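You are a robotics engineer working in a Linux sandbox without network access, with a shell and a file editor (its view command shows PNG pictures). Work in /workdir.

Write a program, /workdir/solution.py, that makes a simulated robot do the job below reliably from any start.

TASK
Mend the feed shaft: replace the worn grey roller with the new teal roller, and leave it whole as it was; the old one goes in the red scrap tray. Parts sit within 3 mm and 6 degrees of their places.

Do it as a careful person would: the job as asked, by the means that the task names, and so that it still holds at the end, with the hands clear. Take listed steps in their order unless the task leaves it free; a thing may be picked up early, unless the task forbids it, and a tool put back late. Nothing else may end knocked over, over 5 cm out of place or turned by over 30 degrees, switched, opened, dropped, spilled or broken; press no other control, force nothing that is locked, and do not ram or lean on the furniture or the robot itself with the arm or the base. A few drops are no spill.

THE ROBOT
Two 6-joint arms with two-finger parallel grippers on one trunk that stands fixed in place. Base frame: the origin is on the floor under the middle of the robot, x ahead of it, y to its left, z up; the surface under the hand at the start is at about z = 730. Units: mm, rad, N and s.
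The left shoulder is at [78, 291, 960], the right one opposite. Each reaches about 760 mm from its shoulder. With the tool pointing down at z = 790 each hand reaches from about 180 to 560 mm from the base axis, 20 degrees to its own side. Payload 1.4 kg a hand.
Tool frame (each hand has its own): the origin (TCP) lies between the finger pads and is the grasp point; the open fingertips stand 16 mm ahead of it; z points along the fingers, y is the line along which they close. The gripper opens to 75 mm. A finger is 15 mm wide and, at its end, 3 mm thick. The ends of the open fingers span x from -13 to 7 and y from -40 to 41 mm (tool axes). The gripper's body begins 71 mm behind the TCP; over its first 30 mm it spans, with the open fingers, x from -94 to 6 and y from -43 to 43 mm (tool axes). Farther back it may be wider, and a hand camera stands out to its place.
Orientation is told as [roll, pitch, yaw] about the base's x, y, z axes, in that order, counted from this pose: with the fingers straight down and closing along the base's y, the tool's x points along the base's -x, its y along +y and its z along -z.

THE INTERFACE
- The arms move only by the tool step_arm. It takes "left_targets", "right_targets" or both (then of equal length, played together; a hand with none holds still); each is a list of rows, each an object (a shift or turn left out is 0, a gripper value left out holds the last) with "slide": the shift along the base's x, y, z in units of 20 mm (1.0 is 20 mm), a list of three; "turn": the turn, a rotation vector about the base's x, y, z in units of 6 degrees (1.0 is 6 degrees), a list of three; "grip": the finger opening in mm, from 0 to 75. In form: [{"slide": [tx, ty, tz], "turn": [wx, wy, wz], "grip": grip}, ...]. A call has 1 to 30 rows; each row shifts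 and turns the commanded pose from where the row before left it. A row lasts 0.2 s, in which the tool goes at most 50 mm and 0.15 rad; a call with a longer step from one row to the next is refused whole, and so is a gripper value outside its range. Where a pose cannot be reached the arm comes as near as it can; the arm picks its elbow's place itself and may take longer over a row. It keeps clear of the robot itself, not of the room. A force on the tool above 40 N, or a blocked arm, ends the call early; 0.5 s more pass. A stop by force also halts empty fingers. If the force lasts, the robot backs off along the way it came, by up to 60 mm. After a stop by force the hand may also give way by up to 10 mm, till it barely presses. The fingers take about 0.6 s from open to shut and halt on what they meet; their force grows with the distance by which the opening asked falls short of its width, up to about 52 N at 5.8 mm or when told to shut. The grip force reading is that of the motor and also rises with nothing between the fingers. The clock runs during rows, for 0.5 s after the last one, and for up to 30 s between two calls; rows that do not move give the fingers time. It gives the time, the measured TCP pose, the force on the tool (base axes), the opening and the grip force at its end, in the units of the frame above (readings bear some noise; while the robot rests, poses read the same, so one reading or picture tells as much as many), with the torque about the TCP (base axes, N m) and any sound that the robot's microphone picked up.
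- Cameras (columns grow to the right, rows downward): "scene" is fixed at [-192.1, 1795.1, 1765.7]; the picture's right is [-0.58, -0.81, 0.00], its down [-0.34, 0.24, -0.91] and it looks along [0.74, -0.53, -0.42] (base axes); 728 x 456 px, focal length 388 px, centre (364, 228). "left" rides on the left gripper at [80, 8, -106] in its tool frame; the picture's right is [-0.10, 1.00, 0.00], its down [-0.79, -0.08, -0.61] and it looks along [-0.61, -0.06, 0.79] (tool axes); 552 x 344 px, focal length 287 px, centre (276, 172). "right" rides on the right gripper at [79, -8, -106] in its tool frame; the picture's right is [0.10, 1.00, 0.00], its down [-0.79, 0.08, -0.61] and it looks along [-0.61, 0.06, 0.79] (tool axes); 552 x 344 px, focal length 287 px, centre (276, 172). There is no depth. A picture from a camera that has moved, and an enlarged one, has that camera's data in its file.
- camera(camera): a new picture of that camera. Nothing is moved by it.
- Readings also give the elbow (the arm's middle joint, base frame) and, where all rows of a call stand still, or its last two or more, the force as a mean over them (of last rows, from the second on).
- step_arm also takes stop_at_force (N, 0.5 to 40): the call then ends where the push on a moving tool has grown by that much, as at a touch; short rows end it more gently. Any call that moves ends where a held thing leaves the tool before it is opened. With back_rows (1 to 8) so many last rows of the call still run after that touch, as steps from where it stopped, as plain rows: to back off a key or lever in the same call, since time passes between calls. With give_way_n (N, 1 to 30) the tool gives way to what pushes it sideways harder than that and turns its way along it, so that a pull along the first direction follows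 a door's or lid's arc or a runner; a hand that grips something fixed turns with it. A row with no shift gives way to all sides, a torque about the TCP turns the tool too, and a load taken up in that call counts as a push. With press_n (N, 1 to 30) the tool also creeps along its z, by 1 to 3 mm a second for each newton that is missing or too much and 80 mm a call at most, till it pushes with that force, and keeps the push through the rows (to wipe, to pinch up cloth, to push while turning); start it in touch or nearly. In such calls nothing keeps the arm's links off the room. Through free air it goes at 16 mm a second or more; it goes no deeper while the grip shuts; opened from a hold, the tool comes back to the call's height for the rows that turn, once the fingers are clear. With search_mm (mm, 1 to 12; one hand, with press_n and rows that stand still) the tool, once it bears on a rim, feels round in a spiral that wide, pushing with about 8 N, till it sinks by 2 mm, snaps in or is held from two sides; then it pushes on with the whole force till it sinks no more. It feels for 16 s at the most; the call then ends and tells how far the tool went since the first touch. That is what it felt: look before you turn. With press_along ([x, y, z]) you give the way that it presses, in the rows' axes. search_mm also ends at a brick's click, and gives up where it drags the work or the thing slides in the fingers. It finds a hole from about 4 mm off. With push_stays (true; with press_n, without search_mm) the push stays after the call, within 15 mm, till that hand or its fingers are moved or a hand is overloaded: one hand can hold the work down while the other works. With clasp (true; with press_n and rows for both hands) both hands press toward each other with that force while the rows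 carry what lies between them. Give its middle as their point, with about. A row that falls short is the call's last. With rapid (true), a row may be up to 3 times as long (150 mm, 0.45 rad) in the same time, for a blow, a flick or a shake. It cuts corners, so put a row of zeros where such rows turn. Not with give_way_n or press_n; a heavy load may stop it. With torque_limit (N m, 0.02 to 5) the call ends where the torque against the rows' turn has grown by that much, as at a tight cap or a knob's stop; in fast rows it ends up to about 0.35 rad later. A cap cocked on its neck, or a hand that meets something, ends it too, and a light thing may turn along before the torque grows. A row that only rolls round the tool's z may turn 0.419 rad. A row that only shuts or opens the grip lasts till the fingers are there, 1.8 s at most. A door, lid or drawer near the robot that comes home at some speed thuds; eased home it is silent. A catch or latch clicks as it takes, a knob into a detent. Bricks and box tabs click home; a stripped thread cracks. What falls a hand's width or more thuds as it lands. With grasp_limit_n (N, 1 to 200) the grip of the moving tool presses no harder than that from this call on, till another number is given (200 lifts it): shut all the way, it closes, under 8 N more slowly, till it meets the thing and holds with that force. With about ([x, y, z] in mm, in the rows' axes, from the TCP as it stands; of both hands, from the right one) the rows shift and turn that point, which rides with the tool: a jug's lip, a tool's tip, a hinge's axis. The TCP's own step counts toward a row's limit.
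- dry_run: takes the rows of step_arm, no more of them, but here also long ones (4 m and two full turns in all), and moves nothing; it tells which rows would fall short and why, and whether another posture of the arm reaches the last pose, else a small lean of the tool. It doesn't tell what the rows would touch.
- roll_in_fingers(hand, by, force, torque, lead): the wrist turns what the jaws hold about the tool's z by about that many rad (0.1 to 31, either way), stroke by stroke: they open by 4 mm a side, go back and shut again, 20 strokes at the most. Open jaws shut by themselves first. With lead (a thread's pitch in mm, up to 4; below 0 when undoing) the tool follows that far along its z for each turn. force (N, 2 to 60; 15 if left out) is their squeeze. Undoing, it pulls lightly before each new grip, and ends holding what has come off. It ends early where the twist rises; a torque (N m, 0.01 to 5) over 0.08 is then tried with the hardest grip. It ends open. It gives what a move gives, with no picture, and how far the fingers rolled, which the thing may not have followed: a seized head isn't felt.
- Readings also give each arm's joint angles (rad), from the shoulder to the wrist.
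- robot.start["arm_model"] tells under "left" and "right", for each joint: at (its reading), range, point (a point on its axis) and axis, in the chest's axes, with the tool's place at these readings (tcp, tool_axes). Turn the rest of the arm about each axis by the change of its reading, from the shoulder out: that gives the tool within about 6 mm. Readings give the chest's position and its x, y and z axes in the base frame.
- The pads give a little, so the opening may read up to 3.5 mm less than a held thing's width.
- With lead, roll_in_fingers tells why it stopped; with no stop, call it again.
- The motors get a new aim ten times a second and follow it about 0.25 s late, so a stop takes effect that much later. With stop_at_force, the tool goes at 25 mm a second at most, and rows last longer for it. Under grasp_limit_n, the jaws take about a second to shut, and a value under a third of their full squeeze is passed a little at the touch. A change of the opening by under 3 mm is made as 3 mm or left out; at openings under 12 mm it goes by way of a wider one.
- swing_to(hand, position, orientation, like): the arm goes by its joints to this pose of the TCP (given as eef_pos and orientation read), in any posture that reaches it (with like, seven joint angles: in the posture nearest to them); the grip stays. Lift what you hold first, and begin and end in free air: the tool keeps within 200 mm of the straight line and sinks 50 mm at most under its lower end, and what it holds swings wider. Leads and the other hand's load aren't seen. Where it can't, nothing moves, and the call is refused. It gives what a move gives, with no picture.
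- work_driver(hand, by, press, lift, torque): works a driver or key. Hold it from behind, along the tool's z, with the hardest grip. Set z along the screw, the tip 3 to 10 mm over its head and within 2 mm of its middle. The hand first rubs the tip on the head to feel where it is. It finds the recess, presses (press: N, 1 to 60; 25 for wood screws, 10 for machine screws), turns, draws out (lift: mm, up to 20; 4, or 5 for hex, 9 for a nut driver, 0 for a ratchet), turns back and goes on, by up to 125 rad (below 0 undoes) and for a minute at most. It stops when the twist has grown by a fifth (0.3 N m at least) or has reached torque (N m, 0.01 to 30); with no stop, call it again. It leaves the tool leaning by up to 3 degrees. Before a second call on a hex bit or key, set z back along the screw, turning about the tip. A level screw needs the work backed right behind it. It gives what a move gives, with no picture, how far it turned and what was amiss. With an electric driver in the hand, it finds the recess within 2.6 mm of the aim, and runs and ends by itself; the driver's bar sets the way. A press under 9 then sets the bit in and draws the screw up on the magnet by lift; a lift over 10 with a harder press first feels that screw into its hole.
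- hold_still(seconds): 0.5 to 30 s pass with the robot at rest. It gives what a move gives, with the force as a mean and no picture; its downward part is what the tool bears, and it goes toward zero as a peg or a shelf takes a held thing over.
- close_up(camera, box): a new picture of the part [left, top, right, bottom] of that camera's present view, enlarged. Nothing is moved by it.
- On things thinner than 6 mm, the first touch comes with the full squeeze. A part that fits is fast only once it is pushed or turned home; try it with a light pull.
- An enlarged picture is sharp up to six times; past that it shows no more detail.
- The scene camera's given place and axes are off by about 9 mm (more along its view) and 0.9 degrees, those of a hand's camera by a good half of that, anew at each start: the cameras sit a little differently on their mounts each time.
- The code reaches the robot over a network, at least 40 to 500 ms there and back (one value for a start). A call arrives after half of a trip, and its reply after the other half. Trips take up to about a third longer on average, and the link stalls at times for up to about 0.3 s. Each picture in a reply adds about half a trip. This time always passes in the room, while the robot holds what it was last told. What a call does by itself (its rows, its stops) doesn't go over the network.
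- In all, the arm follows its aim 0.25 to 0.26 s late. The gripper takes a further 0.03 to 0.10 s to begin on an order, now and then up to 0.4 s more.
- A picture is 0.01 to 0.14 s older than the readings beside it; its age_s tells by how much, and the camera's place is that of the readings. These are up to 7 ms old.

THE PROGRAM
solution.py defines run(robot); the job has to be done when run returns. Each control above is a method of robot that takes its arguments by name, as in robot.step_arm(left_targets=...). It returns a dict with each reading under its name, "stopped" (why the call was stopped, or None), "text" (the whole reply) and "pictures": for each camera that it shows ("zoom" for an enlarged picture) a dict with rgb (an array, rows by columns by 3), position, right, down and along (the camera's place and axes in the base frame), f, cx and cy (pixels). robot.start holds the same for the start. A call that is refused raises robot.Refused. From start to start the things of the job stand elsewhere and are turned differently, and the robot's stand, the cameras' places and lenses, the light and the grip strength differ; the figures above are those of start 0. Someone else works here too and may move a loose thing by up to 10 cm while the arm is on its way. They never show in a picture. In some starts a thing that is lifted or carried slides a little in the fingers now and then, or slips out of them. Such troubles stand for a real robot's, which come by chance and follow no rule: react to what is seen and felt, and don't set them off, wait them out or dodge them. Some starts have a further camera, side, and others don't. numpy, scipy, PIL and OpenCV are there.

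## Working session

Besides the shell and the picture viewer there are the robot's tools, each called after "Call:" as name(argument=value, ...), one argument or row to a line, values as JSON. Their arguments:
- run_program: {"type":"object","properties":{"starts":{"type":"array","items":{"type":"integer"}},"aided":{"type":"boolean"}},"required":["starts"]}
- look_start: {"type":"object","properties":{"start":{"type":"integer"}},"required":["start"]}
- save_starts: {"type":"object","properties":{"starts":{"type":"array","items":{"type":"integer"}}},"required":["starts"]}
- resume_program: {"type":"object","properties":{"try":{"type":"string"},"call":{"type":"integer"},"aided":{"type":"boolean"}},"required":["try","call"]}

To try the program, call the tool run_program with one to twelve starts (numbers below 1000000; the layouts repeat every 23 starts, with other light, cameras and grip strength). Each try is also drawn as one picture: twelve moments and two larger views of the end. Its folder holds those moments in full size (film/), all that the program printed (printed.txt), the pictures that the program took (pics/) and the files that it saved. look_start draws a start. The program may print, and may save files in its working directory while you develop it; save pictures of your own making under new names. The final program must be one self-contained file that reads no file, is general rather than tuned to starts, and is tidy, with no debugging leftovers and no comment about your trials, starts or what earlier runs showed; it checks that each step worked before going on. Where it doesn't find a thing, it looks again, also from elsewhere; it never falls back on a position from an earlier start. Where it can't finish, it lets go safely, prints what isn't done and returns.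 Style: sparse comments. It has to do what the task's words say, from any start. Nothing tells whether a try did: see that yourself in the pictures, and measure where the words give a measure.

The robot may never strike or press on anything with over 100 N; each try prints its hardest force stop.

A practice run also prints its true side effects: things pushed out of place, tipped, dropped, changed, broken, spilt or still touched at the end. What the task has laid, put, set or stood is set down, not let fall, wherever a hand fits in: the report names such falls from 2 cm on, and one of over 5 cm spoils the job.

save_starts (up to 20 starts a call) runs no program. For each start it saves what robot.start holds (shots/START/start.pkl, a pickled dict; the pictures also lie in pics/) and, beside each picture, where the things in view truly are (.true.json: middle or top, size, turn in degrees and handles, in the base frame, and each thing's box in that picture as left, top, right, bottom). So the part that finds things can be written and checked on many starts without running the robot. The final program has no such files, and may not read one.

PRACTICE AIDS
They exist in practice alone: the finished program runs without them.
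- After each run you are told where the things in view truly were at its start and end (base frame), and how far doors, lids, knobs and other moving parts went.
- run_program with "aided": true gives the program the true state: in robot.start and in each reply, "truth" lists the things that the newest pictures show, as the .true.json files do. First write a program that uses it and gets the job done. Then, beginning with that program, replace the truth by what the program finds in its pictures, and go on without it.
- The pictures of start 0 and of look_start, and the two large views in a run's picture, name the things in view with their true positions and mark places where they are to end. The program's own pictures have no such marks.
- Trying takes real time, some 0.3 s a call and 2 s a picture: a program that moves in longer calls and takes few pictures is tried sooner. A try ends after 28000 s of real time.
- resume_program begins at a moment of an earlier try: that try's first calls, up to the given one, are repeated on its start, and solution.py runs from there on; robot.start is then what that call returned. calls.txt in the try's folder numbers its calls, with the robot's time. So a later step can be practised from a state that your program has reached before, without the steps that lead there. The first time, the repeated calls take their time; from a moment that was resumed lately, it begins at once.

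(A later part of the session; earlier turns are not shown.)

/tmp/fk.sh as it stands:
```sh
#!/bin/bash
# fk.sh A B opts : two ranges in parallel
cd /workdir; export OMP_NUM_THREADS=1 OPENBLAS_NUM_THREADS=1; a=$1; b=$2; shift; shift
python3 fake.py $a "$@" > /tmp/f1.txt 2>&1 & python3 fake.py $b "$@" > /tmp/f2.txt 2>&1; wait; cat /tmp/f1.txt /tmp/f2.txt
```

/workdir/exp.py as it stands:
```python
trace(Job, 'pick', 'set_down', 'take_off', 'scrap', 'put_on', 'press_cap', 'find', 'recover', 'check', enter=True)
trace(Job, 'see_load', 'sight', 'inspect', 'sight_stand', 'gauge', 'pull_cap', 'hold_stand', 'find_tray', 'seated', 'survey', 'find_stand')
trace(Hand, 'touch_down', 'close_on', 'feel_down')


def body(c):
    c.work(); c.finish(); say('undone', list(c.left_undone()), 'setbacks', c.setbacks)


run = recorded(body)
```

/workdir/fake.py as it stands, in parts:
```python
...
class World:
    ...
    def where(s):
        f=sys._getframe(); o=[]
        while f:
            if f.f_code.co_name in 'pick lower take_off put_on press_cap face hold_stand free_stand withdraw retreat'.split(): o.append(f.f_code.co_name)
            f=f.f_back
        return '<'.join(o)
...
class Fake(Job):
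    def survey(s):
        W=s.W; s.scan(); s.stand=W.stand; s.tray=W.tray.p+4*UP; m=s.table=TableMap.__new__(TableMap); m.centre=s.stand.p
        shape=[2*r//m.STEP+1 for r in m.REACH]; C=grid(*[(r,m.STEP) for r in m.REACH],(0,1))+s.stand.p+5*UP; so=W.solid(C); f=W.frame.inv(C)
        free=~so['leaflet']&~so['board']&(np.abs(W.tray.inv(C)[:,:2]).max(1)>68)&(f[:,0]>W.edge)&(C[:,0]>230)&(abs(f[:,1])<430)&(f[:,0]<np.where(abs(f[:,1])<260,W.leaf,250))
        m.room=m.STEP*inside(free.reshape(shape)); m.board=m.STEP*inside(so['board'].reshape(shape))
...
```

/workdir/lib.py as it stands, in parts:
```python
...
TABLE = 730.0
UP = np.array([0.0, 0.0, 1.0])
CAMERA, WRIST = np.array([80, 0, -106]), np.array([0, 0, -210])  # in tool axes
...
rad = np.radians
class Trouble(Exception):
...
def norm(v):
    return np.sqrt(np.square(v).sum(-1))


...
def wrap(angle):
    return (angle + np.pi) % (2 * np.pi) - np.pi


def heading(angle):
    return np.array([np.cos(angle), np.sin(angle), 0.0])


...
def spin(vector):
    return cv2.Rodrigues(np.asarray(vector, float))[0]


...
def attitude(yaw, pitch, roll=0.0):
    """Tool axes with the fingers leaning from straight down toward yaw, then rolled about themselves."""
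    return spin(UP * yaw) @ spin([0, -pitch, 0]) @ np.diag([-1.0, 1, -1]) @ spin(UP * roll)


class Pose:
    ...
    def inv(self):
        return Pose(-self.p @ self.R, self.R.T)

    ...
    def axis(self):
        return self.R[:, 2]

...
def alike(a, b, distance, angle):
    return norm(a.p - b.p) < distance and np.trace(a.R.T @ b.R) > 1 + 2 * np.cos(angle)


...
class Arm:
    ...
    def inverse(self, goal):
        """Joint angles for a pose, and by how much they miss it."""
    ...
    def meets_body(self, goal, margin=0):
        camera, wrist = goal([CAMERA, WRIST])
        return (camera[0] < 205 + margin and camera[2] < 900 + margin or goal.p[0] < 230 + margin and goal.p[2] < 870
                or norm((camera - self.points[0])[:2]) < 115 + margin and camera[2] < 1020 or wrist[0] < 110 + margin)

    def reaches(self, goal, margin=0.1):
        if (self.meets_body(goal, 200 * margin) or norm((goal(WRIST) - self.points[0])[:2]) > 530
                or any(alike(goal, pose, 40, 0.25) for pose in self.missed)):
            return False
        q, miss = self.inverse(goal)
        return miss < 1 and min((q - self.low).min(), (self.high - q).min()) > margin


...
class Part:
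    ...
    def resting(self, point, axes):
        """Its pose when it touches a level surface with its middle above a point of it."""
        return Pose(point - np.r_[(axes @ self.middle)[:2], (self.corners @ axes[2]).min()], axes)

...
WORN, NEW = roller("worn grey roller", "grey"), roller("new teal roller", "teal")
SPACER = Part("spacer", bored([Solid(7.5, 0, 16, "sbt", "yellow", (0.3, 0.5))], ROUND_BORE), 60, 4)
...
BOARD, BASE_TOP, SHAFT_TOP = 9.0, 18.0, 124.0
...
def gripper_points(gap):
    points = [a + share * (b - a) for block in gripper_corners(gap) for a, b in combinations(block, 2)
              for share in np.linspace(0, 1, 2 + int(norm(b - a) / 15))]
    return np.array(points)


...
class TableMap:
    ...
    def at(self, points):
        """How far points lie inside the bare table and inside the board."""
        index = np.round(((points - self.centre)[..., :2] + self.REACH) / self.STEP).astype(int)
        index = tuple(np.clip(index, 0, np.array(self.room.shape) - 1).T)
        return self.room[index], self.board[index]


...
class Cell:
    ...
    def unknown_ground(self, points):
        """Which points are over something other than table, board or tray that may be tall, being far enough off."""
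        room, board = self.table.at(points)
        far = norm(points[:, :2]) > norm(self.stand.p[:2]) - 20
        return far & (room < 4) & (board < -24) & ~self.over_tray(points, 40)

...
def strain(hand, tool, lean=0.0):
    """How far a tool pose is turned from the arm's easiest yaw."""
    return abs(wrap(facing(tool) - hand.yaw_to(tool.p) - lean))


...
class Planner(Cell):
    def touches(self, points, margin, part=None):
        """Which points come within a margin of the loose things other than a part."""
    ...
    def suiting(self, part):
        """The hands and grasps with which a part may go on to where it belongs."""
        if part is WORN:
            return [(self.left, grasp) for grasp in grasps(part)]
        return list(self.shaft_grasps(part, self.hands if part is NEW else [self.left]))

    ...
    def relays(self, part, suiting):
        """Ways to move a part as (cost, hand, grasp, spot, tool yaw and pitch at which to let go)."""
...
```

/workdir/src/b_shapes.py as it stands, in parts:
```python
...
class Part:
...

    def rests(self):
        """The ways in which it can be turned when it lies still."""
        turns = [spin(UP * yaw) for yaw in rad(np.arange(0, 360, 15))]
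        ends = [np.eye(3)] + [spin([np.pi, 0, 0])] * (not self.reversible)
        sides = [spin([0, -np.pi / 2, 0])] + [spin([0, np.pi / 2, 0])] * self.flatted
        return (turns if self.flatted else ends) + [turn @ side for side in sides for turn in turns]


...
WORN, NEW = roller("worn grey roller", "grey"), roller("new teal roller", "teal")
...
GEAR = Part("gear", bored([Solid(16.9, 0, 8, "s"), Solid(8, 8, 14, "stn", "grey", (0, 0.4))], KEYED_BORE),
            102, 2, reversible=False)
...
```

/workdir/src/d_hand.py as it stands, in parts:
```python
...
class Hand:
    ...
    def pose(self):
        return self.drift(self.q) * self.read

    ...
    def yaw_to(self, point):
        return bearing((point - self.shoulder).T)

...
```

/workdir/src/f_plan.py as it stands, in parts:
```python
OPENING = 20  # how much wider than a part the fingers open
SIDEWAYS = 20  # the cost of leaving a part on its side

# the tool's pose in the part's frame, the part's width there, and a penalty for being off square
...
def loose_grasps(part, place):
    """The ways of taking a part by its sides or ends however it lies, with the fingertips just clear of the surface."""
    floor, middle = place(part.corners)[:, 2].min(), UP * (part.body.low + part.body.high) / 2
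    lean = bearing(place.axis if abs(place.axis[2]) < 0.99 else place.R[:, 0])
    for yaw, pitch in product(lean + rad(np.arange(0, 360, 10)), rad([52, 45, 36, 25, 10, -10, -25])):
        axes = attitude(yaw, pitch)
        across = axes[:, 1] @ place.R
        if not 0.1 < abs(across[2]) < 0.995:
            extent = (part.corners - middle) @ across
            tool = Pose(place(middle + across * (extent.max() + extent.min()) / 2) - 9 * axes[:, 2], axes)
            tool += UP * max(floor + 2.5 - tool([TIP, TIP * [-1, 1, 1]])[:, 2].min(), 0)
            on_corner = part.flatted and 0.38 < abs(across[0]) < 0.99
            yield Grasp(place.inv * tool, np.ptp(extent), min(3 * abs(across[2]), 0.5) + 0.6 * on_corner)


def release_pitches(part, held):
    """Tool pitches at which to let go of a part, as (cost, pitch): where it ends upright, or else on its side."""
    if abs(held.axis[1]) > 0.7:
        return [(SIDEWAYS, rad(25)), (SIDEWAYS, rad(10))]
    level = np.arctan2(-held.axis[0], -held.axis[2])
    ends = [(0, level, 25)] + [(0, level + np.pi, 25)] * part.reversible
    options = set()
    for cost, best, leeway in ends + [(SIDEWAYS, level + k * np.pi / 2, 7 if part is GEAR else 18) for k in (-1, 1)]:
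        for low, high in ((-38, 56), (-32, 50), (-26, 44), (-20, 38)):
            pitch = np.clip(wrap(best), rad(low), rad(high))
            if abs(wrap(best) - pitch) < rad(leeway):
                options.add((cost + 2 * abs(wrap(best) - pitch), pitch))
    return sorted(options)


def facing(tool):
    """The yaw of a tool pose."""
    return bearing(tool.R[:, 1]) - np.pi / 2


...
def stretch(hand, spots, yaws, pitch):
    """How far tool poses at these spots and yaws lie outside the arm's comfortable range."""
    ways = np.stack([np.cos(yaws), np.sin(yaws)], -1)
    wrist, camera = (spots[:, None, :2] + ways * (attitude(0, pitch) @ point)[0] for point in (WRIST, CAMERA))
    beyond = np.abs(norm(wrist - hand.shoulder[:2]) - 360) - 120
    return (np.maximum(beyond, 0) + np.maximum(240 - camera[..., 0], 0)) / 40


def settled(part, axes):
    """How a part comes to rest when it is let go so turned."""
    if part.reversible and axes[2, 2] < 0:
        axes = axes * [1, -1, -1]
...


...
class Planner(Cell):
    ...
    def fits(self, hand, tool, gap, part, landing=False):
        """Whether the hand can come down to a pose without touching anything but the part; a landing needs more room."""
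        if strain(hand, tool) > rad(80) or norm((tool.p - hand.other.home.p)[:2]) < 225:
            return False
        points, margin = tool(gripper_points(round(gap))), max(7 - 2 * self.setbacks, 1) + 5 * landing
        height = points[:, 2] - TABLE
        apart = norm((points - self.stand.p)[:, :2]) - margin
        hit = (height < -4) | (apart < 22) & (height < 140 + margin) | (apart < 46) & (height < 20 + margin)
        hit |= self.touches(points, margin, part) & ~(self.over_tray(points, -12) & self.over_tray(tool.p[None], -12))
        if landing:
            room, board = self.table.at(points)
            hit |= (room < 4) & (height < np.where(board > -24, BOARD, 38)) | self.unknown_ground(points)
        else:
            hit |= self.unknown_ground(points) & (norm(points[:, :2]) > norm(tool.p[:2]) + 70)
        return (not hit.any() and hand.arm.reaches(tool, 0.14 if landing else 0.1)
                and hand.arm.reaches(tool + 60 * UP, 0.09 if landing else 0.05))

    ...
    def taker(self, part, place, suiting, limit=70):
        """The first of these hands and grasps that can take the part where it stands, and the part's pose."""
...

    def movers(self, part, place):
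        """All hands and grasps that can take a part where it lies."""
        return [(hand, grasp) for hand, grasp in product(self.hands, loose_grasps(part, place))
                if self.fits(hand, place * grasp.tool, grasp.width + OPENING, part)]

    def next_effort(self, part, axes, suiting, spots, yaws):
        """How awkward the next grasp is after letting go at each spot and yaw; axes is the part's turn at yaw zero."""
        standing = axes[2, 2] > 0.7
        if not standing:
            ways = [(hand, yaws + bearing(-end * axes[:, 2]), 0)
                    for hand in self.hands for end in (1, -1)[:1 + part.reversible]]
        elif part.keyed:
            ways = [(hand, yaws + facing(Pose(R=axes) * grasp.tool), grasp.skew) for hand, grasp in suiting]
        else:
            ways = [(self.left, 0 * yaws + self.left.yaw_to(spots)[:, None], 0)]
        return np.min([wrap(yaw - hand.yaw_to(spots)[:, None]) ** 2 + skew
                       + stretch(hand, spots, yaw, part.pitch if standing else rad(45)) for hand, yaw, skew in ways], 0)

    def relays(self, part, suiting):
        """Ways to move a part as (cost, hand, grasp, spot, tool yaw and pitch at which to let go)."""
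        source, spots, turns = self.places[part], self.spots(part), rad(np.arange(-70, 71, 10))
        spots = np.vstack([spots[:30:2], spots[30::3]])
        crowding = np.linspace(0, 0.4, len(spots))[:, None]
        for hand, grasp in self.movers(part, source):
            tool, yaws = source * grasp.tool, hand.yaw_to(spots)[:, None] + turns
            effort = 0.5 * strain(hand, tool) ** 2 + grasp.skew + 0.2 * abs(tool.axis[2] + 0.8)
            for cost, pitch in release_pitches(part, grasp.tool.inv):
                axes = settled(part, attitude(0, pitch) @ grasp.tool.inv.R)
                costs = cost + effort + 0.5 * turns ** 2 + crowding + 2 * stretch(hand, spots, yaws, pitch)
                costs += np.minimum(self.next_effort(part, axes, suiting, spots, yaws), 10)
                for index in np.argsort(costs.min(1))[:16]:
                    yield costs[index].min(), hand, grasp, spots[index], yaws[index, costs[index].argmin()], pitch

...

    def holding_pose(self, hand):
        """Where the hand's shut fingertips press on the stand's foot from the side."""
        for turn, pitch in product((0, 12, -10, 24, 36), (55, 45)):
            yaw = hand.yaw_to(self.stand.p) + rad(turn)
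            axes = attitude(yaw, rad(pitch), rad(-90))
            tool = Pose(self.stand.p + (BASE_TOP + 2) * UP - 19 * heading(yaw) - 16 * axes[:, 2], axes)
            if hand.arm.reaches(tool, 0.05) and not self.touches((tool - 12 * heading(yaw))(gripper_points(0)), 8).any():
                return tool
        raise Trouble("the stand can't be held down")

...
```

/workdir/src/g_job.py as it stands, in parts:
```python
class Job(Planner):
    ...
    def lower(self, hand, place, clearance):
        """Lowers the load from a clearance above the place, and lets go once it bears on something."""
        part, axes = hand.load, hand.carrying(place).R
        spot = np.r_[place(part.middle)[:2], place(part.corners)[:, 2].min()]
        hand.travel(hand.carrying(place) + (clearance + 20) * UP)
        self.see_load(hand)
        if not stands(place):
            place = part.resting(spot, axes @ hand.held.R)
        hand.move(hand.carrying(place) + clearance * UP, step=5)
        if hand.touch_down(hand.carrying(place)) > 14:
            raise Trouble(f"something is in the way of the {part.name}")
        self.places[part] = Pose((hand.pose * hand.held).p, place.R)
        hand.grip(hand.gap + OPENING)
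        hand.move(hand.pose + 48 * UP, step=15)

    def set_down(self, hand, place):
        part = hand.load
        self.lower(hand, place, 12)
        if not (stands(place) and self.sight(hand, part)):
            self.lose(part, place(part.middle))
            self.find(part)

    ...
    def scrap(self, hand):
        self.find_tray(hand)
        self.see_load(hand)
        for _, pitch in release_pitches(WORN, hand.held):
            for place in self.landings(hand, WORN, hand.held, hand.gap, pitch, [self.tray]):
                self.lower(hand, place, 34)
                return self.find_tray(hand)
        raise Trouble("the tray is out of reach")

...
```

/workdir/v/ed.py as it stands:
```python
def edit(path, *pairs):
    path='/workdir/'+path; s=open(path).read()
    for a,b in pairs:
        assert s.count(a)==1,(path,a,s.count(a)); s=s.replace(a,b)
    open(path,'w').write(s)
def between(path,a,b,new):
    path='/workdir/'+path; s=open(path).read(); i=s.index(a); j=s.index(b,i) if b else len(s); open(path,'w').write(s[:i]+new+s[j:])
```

```bash
cd /workdir && export OMP_NUM_THREADS=1; (python3 fake.py 19 drop=spacer v max=13 > /tmp/f1.txt &  python3 fake.py 6 13 drop=new v max=11 > /tmp/f2.txt; wait; cat /tmp/f1.txt /tmp/f2.txt); python3 fake.py 2 v drop=# | head -20
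```

```text
   ! (slip) spacer [359.  23. 737.] [-1.  0.  0.] @put_on
Setback: the spacer slipped out of the left hand
pick left spacer [358.6  22.6 737.5] [-1.  0.  0.] yaw 0 pitch 25 facing -0 strain 44
   down [386.2  30.9 737.5] [-0.8  0.6  0. ] pitch 25 facing -40
pick left spacer [386.2  30.9 737.5] [-0.8  0.6  0. ] yaw -40 pitch 25 facing -40 strain 0
   down [386.2  30.9 737.5] [-0.8  0.6 -0. ] pitch 25 facing -40
pick left spacer [386.2  30.9 737.5] [-0.8  0.6  0. ] yaw -40 pitch 25 facing -40 strain 0
   down [386.2  30.9 737.5] [-0.8  0.6 -0. ] pitch 25 facing -40
pick left spacer [386.2  30.9 737.5] [-0.8  0.6  0. ] yaw -40 pitch 25 facing -40 strain 0
   down [386.2  30.9 737.5] [-0.8  0.6  0. ] pitch 25 facing -40
pick left spacer [386.2  30.9 737.5] [-0.8  0.6  0. ] yaw -40 pitch 25 facing -40 strain 0
   down [386.2  30.9 737.5] [-0.8  0.6  0. ] pitch 25 facing -40
Setback: the spacer can't be taken the right way round
pick left spacer [386.2  30.9 737.5] [-0.8  0.6  0. ] yaw -40 pitch 25 facing -40 strain 0
   down [386.2  30.9 737.5] [-0.8  0.6  0. ] pitch 25 facing -40
pick left spacer [386.2  30.9 737.5] [-0.8  0.6  0. ] yaw -40 pitch 25 facing -40 strain 0
Setback: too many
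   down [399.6  58.3 737.5] [-0.7  0.7 -0. ] pitch 25 facing -45
19 UNDONE picks 14 calls 234 t 464 cpu 12 (slip) spacer [359.  23. 737.] [-1.  0.  0.] @put_on
   ! (slip) new teal roller [580. 129. 740.] [0. 1. 0.] @put_on
Setback: the new teal roller slipped out of the right hand
Setback: the new teal roller is out of reach
Setback: the new teal roller is out of reach
pick left new teal roller [580.4 129.4 740. ] [0. 1. 0.] yaw 90 pitch 45 facing -90 strain 74
   down [553.2 -48.6 739.9] [-0.8  0.6  0.1] pitch 38 facing -35
pick left new teal roller [553.3 -48.7 740. ] [-0.8  0.6 -0. ] yaw 145 pitch 36 facing -35 strain 0
   down [553.3 -48.7 740. ] [-0.8  0.6  0. ] pitch 36 facing -35
pick left new teal roller [553.3 -48.7 740. ] [-0.8  0.6  0. ] yaw 145 pitch 36 facing -35 strain 0
   down [553.3 -48.7 740. ] [-0.8  0.6  0. ] pitch 36 facing -35
pick left new teal roller [553.3 -48.7 740. ] [-0.8  0.6 -0. ] yaw 145 pitch 36 facing -35 strain 0
   down [553.3 -48.7 740. ] [-0.8  0.6  0. ] pitch 36 facing -35
pick left new teal roller [553.3 -48.7 740. ] [-0.8  0.6 -0. ] yaw 145 pitch 36 facing -35 strain 0
   down [553.3 -48.7 740. ] [-0.8  0.6  0. ] pitch 36 facing -35
Setback: the new teal roller can't be taken the right way round
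pick left new teal roller [553.3 -48.7 740. ] [-0.8  0.6 -0. ] yaw 145 pitch 36 facing -35 strain 0
Setback: too many
   down [540.6 -32.3 740. ] [-0.9  0.4 -0. ] pitch 36 facing -25
6 UNDONE picks 12 calls 227 t 487 cpu 17 (slip) new teal roller [580. 129. 740.] [0. 1. 0.] @put_on
Setback: the new teal roller is out of reach
   ! (slip) new teal roller [553.  -7. 740.] [-0.7  0.7  0. ] @put_on
Setback: the new teal roller slipped out of the right hand
pick right new teal roller [552.8  -6.8 740. ] [-0.7  0.7  0. ] yaw 135 pitch 36 facing 45 strain 13
   down [ 541.3 -183.5  751.7] [0.7 0.7 0. ] pitch 25 facing -46
pick right new teal roller [ 541.3 -183.5  749.3] [0.7 0.7 0. ] yaw 43 pitch 36 facing -46 strain 61
   down [ 541.3 -183.5  751.4] [0.7 0.7 0. ] pitch 25 facing -46
pick right new teal roller [ 541.3 -183.5  749.3] [0.7 0.7 0. ] yaw 45 pitch 36 facing -46 strain 61
   down [ 541.3 -183.5  751.9] [0.7 0.7 0. ] pitch 25 facing -46
pick right new teal roller [ 541.3 -183.5  749. ] [0.7 0.7 0. ] yaw 44 pitch 36 facing -46 strain 61
   down [ 541.3 -183.5  751.7] [0.7 0.7 0. ] pitch 25 facing -46
pick right new teal roller [ 541.3 -183.5  749.3] [0.7 0.7 0. ] yaw 43 pitch 36 facing -46 strain 61
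   down [ 541.3 -183.5  751.4] [0.7 0.7 0. ] pitch 25 facing -46
Setback: the new teal roller can't be taken the right way round
pick right new teal roller [ 541.3 -183.5  749.3] [0.7 0.7 0. ] yaw 45 pitch 36 facing -46 strain 61
Setback: too many
   down [ 587.9 -158.7  751.9] [0.4 0.9 0. ] pitch 25 facing -24
13 UNDONE picks 12 calls 215 t 454 cpu 22 (slip) new teal roller [553.  -7. 740.] [-0.7  0.7  0. ] @put_on
   down [433.  37. 730.] [-0.  0.  1.] pitch 30 facing -25
   down [377.  23. 730.] [0. 0. 1.] pitch 30 facing -41
   down [335. -19. 730.] [0. 0. 1.] pitch 30 facing -49
   down [279. -19. 730.] [-0. -0.  1.] pitch 30 facing -76
pick right new teal roller [602. -52. 739.] [0. 0. 1.] yaw 30 pitch 45 facing -30 strain 55
   ! HIT leaflet right @pick<pick
   down [ 587. -159.  739.] [-0. -0.  1.] pitch 45 facing 65
pick right new teal roller [ 587. -159.  739.] [-0. -0.  1.] yaw 125 pitch 36 facing -44 strain 60
pick left spacer [279. -19. 730.] [0. 0. 1.] yaw -156 pitch 30 facing -66 strain 10
pick left feed roller [335. -19. 730.] [0. 0. 1.] yaw -139 pitch 30 facing -49 strain 0
pick left gear [377.  23. 730.] [0. 0. 1.] yaw -131 pitch 30 facing -41 strain 0
pick left cap [433.  37. 730.] [0. 0. 1.] yaw -115 pitch 30 facing -25 strain 10
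2 ok picks 11 calls 210 t 411 cpu 11 HIT leaflet right @pick<pick
```

```bash
cd /workdir && cat > /tmp/dbg.py <<'EOF'
import sys; sys.argv=['x']; __name__='x'
exec(open('/workdir/fake.py').read())
from collections import Counter
def why(self, hand, tool, gap, part, landing=True):
        if strain(hand, tool) > rad(80): return 'strain'
        if norm((tool.p - hand.other.home.p)[:2]) < 225: return 'home'
        points, margin = tool(gripper_points(round(gap))), max(7 - 2 * self.setbacks, 1) + 5 * landing
        height = points[:, 2] - TABLE
        apart = norm((points - self.stand.p)[:, :2]) - margin
        if (height<-4).any(): return 'table %.0f'%height.min()
        if ((apart < 22) & (height < 140 + margin) | (apart < 46) & (height < 20 + margin)).any(): return 'stand'
        if self.touches(points, margin, part).any(): return 'things'
        room, board = self.table.at(points)
        if landing and ((room < 4) & (height < np.where(board > -24, BOARD, 38))).any(): return 'edge'
        if landing and self.unknown_ground(points).any(): return 'unknown'
        if hand.arm.meets_body(tool,28): return 'body'
        if norm((tool(WRIST) - hand.shoulder)[:2]) > 530: return 'far'
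        for t,m in ((tool,.14),(tool+60*UP,.09)):
            q,miss=hand.arm.inverse(t); lim=np.minimum(q-hand.arm.low,hand.arm.high-q)
            if miss>1 or lim.min()<m: return 'joint %d %s'%(lim.argmin(),m)
        return 'OK'
def test(n,part,p,yaw):
    W=World(n,{}); j=W.job=Fake(W); j.W=W; j.survey(); j.places[part]=part.resting(np.r_[p,TABLE],spin(UP*rad(yaw))@spin([0,-np.pi/2,0]))
    C=Counter()
    for cost, hand, grasp, spot, yaw, pitch in sorted(j.relays(part, j.suiting(part)), key=lambda r:r[0]):
        if cost<20:
            place = part.resting(spot, attitude(yaw, pitch) @ grasp.tool.inv.R)
            C[hand.side,round(np.degrees(np.arcsin(-(j.places[part]*grasp.tool).R[2,0]))),round(np.degrees(pitch)),why(j,hand,place*grasp.tool,grasp.width+20,part)]+=1
    print(n,sorted(C.items()))
    return j
j=test(19,SPACER,[386,31],-40); test(6,NEW,[553,-49],-35); test(13,NEW,[541,-183],44)
print(j.left.arm.low,j.left.arm.high)
for pitch in (-38,-32,-26,-20,-10,44,50,56):
  for z in (15,75):
    print(pitch,z,[d for d in range(200,700,20) if j.left.arm.reaches(Pose(j.left.shoulder*[1,1,0]+d*heading(rad(-30))+(TABLE+z)*UP,attitude(rad(-30),rad(pitch))),.1)])
EOF
python3 /tmp/dbg.py
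```

```text
19 [(('left', -10, 56, 'table -14'), 16), (('left', 36, -38, 'joint 2 0.14'), 1), (('left', 36, -38, 'joint 3 0.14'), 1), (('left', 36, -38, 'stand'), 10), (('left', 36, -38, 'things'), 4), (('left', 36, -32, 'joint 3 0.14'), 1), (('left', 36, -32, 'stand'), 12), (('left', 36, -32, 'things'), 3), (('left', 45, -38, 'joint 3 0.14'), 2), (('left', 45, -38, 'stand'), 10), (('left', 45, -38, 'things'), 4), (('left', 45, -32, 'joint 3 0.14'), 1), (('left', 45, -32, 'stand'), 12), (('left', 45, -32, 'things'), 3), (('left', 45, -26, 'stand'), 11), (('left', 45, -26, 'things'), 5)]
6 [(('left', 36, -38, 'edge'), 9), (('left', 36, -38, 'stand'), 7), (('left', 36, -32, 'edge'), 8), (('left', 36, -32, 'stand'), 8), (('left', 45, -38, 'edge'), 9), (('left', 45, -38, 'stand'), 7), (('left', 45, -32, 'edge'), 8), (('left', 45, -32, 'stand'), 8), (('left', 45, -26, 'edge'), 7), (('left', 45, -26, 'stand'), 9), (('right', 36, -38, 'OK'), 3), (('right', 36, -38, 'edge'), 8), (('right', 36, -38, 'joint 3 0.09'), 3), (('right', 36, -38, 'joint 3 0.14'), 1), (('right', 36, -38, 'unknown'), 1), (('right', 36, -32, 'OK'), 7), (('right', 36, -32, 'edge'), 7), (('right', 36, -32, 'joint 3 0.09'), 1), (('right', 36, -32, 'unknown'), 1), (('right', 45, -38, 'OK'), 3), (('right', 45, -38, 'edge'), 8), (('right', 45, -38, 'joint 3 0.09'), 3), (('right', 45, -38, 'joint 3 0.14'), 1), (('right', 45, -38, 'unknown'), 1), (('right', 45, -32, 'OK'), 7), (('right', 45, -32, 'edge'), 7), (('right', 45, -32, 'joint 3 0.09'), 1), (('right', 45, -32, 'unknown'), 1), (('right', 45, -26, 'OK'), 14), (('right', 45, -26, 'edge'), 2)]
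13 [(('right', 36, -38, 'edge'), 6), (('right', 36, -38, 'far'), 3), (('right', 36, -38, 'stand'), 6), (('right', 36, -38, 'unknown'), 1), (('right', 36, -32, 'edge'), 5), (('right', 36, -32, 'far'), 5), (('right', 36, -32, 'stand'), 5), (('right', 36, -32, 'unknown'), 1), (('right', 45, -38, 'edge'), 6), (('right', 45, -38, 'far'), 3), (('right', 45, -38, 'stand'), 6), (('right', 45, -38, 'unknown'), 1), (('right', 45, -32, 'edge'), 6), (('right', 45, -32, 'far'), 5), (('right', 45, -32, 'stand'), 5), (('right', 45, -26, 'edge'), 3), (('right', 45, -26, 'far'), 4), (('right', 45, -26, 'joint 2 0.14'), 1), (('right', 45, -26, 'stand'), 5), (('right', 45, -26, 'unknown'), 3), (('right', 52, -38, 'edge'), 6), (('right', 52, -38, 'far'), 3), (('right', 52, -38, 'stand'), 6), (('right', 52, -38, 'unknown'), 1), (('right', 52, -32, 'edge'), 6), (('right', 52, -32, 'far'), 5), (('right', 52, -32, 'stand'), 5), (('right', 52, -26, 'edge'), 3), (('right', 52, -26, 'far'), 4), (('right', 52, -26, 'joint 3 0.14'), 1), (('right', 52, -26, 'stand'), 5), (('right', 52, -26, 'unknown'), 3), (('right', 52, -20, 'edge'), 1), (('right', 52, -20, 'far'), 4), (('right', 52, -20, 'stand'), 6), (('right', 52, -20, 'unknown'), 5)]
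[-2.6 -1.5  0.  -1.5  0.  -2.1] [3.  2.1 3.1 1.5 3.1 2.1]
-38 15 [220, 240, 260, 280, 300]
-38 75 [220, 240, 260]
-32 15 [220, 240, 260, 280, 300, 320]
-32 75 [220, 240, 260, 280, 300]
-26 15 [220, 240, 260, 280, 300, 320, 340, 360]
-26 75 [220, 240, 260, 280, 300, 320, 340]
-20 15 [240, 260, 280, 300, 320, 340, 360, 380]
-20 75 [220, 240, 260, 280, 300, 320, 340, 360]
-10 15 [260, 280, 300, 320, 340, 360, 380, 400, 420, 440]
-10 75 [220, 240, 260, 280, 300, 320, 340, 360, 380, 400, 420]
44 15 [340, 360, 380, 400, 420, 440, 460, 480, 500, 520, 540, 560, 580, 600, 620, 640, 660]
44 75 [340, 360, 380, 400, 420, 440, 460, 480, 500, 520, 540, 560, 580, 600, 620, 640, 660]
50 15 [340, 360, 380, 400, 420, 440, 460, 480, 500, 520, 540, 560, 580, 600, 620, 640, 660, 680]
50 75 [340, 360, 380, 400, 420, 440, 460, 480, 500, 520, 540, 560, 580, 600, 620, 640, 660, 680]
56 15 [340, 360, 380, 400, 420, 440, 460, 480, 500, 520, 540, 560, 580, 600, 620, 640, 660, 680]
56 75 [340, 360, 380, 400, 420, 440, 460, 480, 500, 520, 540, 560, 580, 600, 620, 640, 660, 680]
```

```bash
cd /workdir && cat > /tmp/e1.py <<'EOF'
import sys; sys.path.insert(0,'/tmp')
from ed import *
P='src/f_plan.py'
between(P,'def release_pitches(','def facing(','''def release_pitches(part, held, standing):
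    """Tool pitches at which a part that is let go ends standing, or else on its side, as (its lean, pitch)."""
    if abs(held.axis[1]) > 0.7:
        return [] if standing else [(0, rad(25)), (0, rad(10))]
    level, options = np.arctan2(-held.axis[0], -held.axis[2]), set()
    turns, leeway = ((0, 180)[:1 + part.reversible], 25) if standing else ((-90, 90), 7 if part is GEAR else 18)
    for best, (low, high) in product(wrap(level + rad(turns)), rad([(-38, 56), (-32, 50), (-26, 44), (-20, 38)])):
        options.add((abs(best - np.clip(best, low, high)), np.clip(best, low, high)))
    return sorted(option for option in options if option[0] < rad(leeway))


''')
edit(P,('''SIDEWAYS = 20  # the cost of leaving a part on its side
''',''),
('''    beyond = np.abs(norm(wrist - hand.shoulder[:2]) - 360) - 120
    return (np.maximum(beyond, 0) + np.maximum(240 - camera[..., 0], 0)) / 40
''','''    away = norm(wrist - hand.shoulder[:2])
    return np.max([away - 480 - 130 * min(pitch, 0), 240 - away, 240 - camera[..., 0], 0 * away], 0) / 40
'''))
between(P,'    def movers(','    def next_effort(','')
between(P,'    def relays(','    def holding_pose(','''    def relays(self, part, source, suiting, standing):
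        """The ways to move a part and leave it standing, or else lying, as (hand, grasp, landing); the easiest first."""
        spots, turns, options = self.spots(part), rad(np.arange(-70, 71, 10)), []
        spots = np.vstack([spots[:30:2], spots[30::3]])
        crowding = np.linspace(0, 0.4, len(spots))[:, None]
        for hand, grasp in product(self.hands, loose_grasps(part, source)):
            tool, pitches = source * grasp.tool, release_pitches(part, grasp.tool.inv, standing)
            if not pitches or not self.fits(hand, tool, grasp.width + OPENING, part):
                continue
            effort = 0.5 * strain(hand, tool) ** 2 + grasp.skew + 0.2 * abs(tool.axis[2] + 0.8) + crowding + 0.5 * turns ** 2
            yaws = hand.yaw_to(spots)[:, None] + turns
            for lean, pitch in pitches:
                axes = settled(part, attitude(0, pitch) @ grasp.tool.inv.R)
                costs = effort + 2 * (lean + stretch(hand, spots, yaws, pitch))
                costs += self.next_effort(part, axes, suiting, spots, yaws)
                options += [(row.min(), hand, grasp, spot, yaw[row.argmin()], pitch)
                            for row, spot, yaw in zip(costs, spots, yaws)]
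        for _, hand, grasp, spot, yaw, pitch in sorted(options, key=lambda option: option[0])[:6000]:
            place = part.resting(spot, attitude(yaw, pitch) @ grasp.tool.inv.R)
            if self.fits(hand, place * grasp.tool, grasp.width + OPENING, part, landing=True):
                yield hand, grasp, place

    def plan_relay(self, part):
        """A hand, grasp and landing after which the part can be taken where it belongs, or at least be stood up."""
        source, suiting = self.places[part], self.suiting(part)
        for standing in (True, False):
            first, tried = None, [source]
            for hand, grasp, place in islice(self.relays(part, source, suiting, standing), 400):
                rest = Pose(place.p, settled(part, place.R))
                rest = part.resting(np.r_[place(part.middle)[:2], place(part.corners)[:, 2].min()], rest.R)
                if len(tried) > 30 or any(alike(rest, other, 25, 0.15) for other in tried):
                    continue
                if self.taker(part, rest, suiting, 55) if standing else any(self.relays(part, rest, suiting, True)):
                    return hand, grasp, place
                first, tried = first or (hand, grasp, place), tried + [rest]
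            if first:
                return first
        raise Trouble(f"the {part.name} is out of reach")

''')
edit(P,('''                rest = Pose(place.p, settled(part, place.R))
                rest = part.resting(np.r_[place(part.middle)[:2], place(part.corners)[:, 2].min()], rest.R)
''','''                rest = part.resting(part.foot(place), settled(part, place.R))
'''))
edit('src/b_shapes.py',('''    def rests(self):''','''    def foot(self, pose):
        """The point below its middle, level with its lowest corner."""
        return np.r_[pose(self.middle)[:2], pose(self.corners)[:, 2].min()]

    def rests(self):'''))
edit('src/g_job.py',
('''        spot = np.r_[place(part.middle)[:2], place(part.corners)[:, 2].min()]
''',''),
('part.resting(spot, axes @ hand.held.R)','part.resting(part.foot(place), axes @ hand.held.R)'),
('''        part = hand.load
        for _, pitch in release_pitches(part, hand.held) + [(0, rad(25))]:
''','''        part = hand.load
        for _, pitch in release_pitches(part, hand.held, True) + release_pitches(part, hand.held, False) + [(0, rad(25))]:
'''),
('''release_pitches(WORN, hand.held):''','''release_pitches(WORN, hand.held, True) + release_pitches(WORN, hand.held, False):'''))
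edit(P,("floor, middle = place(part.corners)[:, 2].min(), UP","floor, middle = part.foot(place)[2], UP"))
EOF
python3 /tmp/e1.py && ./build.sh && time /tmp/fk.sh "2 9 19 0 1" "5 7 10 16 17" drop=spacer; time /tmp/fk.sh "6 9 1 8 11" "13 18 12 15" drop=new
```

```text
2 UNDONE picks 7 calls 192 t 385 cpu 13 (slip) spacer [345. -77. 737.] [-1.  0.  0.] @take_off; Setback: the spacer slipped out of the left hand; HIT leaflet right @pick<pick; Setback: the spacer is out of reach*11
9 UNDONE picks 19 calls 337 t 737 cpu 53 (slip) spacer [410. -18. 737.] [-0.7  0.7  0. ] @take_off; Setback: the spacer slipped out of the left hand; HIT board right @pick<pick; Setback: the spacer can't be taken the right way round*2; Setback: too many
19 ok picks 13 calls 241 t 480 cpu 9 (slip) spacer [359.  23. 737.] [-1.  0.  0.] @put_on; Setback: the spacer slipped out of the left hand
0 ok picks 11 calls 217 t 439 cpu 9 (slip) spacer [ 377. -110.  746.] [-1.  0.  0.] @take_off; Setback: the spacer slipped out of the left hand
1 ok picks 13 calls 243 t 488 cpu 10 (slip) spacer [541. -55. 737.] [-0.3 -1.   0. ] @put_on; Setback: the spacer slipped out of the left hand
5 ok picks 14 calls 264 t 541 cpu 15 (slip) spacer [342.  33. 737.] [-0.9 -0.5  0. ] @put_on; Setback: the spacer slipped out of the left hand
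7 ok picks 13 calls 247 t 507 cpu 14 (slip) spacer [457. -35. 746.] [-1.   0.3  0. ] @put_on; Setback: the spacer slipped out of the left hand
10 ok picks 12 calls 231 t 472 cpu 13 (slip) spacer [588. -56. 737.] [-0.9 -0.5  0. ] @take_off; Setback: the spacer slipped out of the left hand; HIT board right @pick<pick
16 ok picks 14 calls 257 t 518 cpu 15 (slip) spacer [345. 157. 737.] [-1.  0.  0.] @put_on; Setback: the spacer slipped out of the left hand
17 ok picks 12 calls 230 t 464 cpu 13 (slip) spacer [ 525. -138.  737.] [ 0.5 -0.9  0. ] @take_off; Setback: the spacer slipped out of the left hand
6 ok picks 13 calls 256 t 522 cpu 14 (slip) new teal roller [580. 129. 740.] [0. 1. 0.] @put_on; Setback: the new teal roller slipped out of the right hand; Setback: the new teal roller is out of reach*2
9 UNDONE picks 6 calls 175 t 356 cpu 17 (slip) new teal roller [529.  33. 740.] [1. 0. 0.] @put_on; Setback: the new teal roller slipped out of the right hand; Setback: the new teal roller is out of reach*11
1 ok picks 13 calls 241 t 483 cpu 13 (slip) new teal roller [383. 225. 740.] [-0.9 -0.5  0. ] @put_on; Setback: the new teal roller slipped out of the left hand
8 ok picks 13 calls 242 t 490 cpu 15 (slip) new teal roller [421. 244. 748.] [-0.9  0.5  0. ] @put_on; Setback: the new teal roller slipped out of the left hand
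11 ok picks 13 calls 240 t 482 cpu 14 (slip) new teal roller [ 483. -194.  748.] [-0.5 -0.9  0. ] @put_on; Setback: the new teal roller slipped out of the right hand; HIT board right @pick<pick
13 UNDONE picks 19 calls 326 t 683 cpu 28 Setback: the new teal roller is out of reach; (slip) new teal roller [553.  -7. 740.] [-0.7  0.7  0. ] @put_on; Setback: the new teal roller slipped out of the right hand; Setback: the new teal roller can't be taken the right way round; Setback: too many
18 ok picks 17 calls 306 t 616 cpu 21 (slip) new teal roller [491. 131. 748.] [-0.9 -0.5  0. ] @put_on; Setback: the new teal roller slipped out of the right hand; Setback: the new teal roller is out of reach; Setback: the new teal roller can't be taken the right way round
12 ok picks 13 calls 244 t 491 cpu 11 (slip) new teal roller [ 359. -210.  757.] [ 0.9 -0.5  0. ] @put_on; Setback: the new teal roller slipped out of the right hand
15 ok picks 13 calls 243 t 499 cpu 13 (slip) new teal roller [392.   1. 740.] [ 0.7 -0.7  0. ] @put_on; Setback: the new teal roller slipped out of the left hand; HIT board left @pick<pick
real	1m34.988s
user	2m43.942s
sys	0m1.049s

real	1m13.022s
user	2m24.110s
sys	0m0.905s
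```

```bash
cd /workdir && cat > /tmp/e1.py <<'EOF'
import sys; sys.path.insert(0,'/tmp')
from ed import *
P='src/f_plan.py'
edit(P,('''        if landing:
            room, board = self.table.at(points)
            hit |=''','''        room, board = self.table.at(points)
        if landing:
            hit |='''),
('''        else:
            hit |= self.unknown_ground(points) & (norm''','''        else:
            hit |= (board > 0) & (height < BOARD - 3 - self.setbacks)
            hit |= self.unknown_ground(points) & (norm'''))
EOF
python3 /tmp/e1.py && ./build.sh && time /tmp/fk.sh "0-9" "10-19"; cp exp_main.py exp.py; ./build.sh devlib.py exp.py; (setsid nohup sh -c 'while true; do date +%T; free -m | sed -n 2p; ps -eo rss,pcpu,args --sort=-rss | head -14 | cut -c1-110; sleep 120; done' > /tmp/mon.txt 2>&1 &)
```

```text
0 ok picks 10 calls 197 t 387 cpu 10 
1 ok picks 11 calls 211 t 413 cpu 11 
2 ok picks 11 calls 210 t 411 cpu 11 HIT leaflet right @pick<pick
3 ok picks 11 calls 210 t 411 cpu 12 
4 ok picks 11 calls 211 t 418 cpu 12 
5 ok picks 11 calls 212 t 422 cpu 11 
6 ok picks 10 calls 198 t 391 cpu 9 
7 ok picks 11 calls 211 t 422 cpu 8 
8 ok picks 11 calls 211 t 416 cpu 8 
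9 ok picks 10 calls 198 t 404 cpu 8 
10 ok picks 11 calls 211 t 419 cpu 10 
11 ok picks 11 calls 210 t 413 cpu 10 
12 ok picks 11 calls 212 t 415 cpu 10 
13 ok picks 10 calls 204 t 411 cpu 19 Setback: the new teal roller is out of reach
14 ok picks 10 calls 197 t 393 cpu 10 
15 ok picks 11 calls 211 t 423 cpu 11 
16 ok picks 11 calls 211 t 415 cpu 11 
17 ok picks 11 calls 211 t 410 cpu 9 
18 ok picks 11 calls 210 t 413 cpu 7 
19 ok picks 10 calls 197 t 386 cpu 7 
real	1m45.934s
user	3m22.671s
sys	0m1.750s
```

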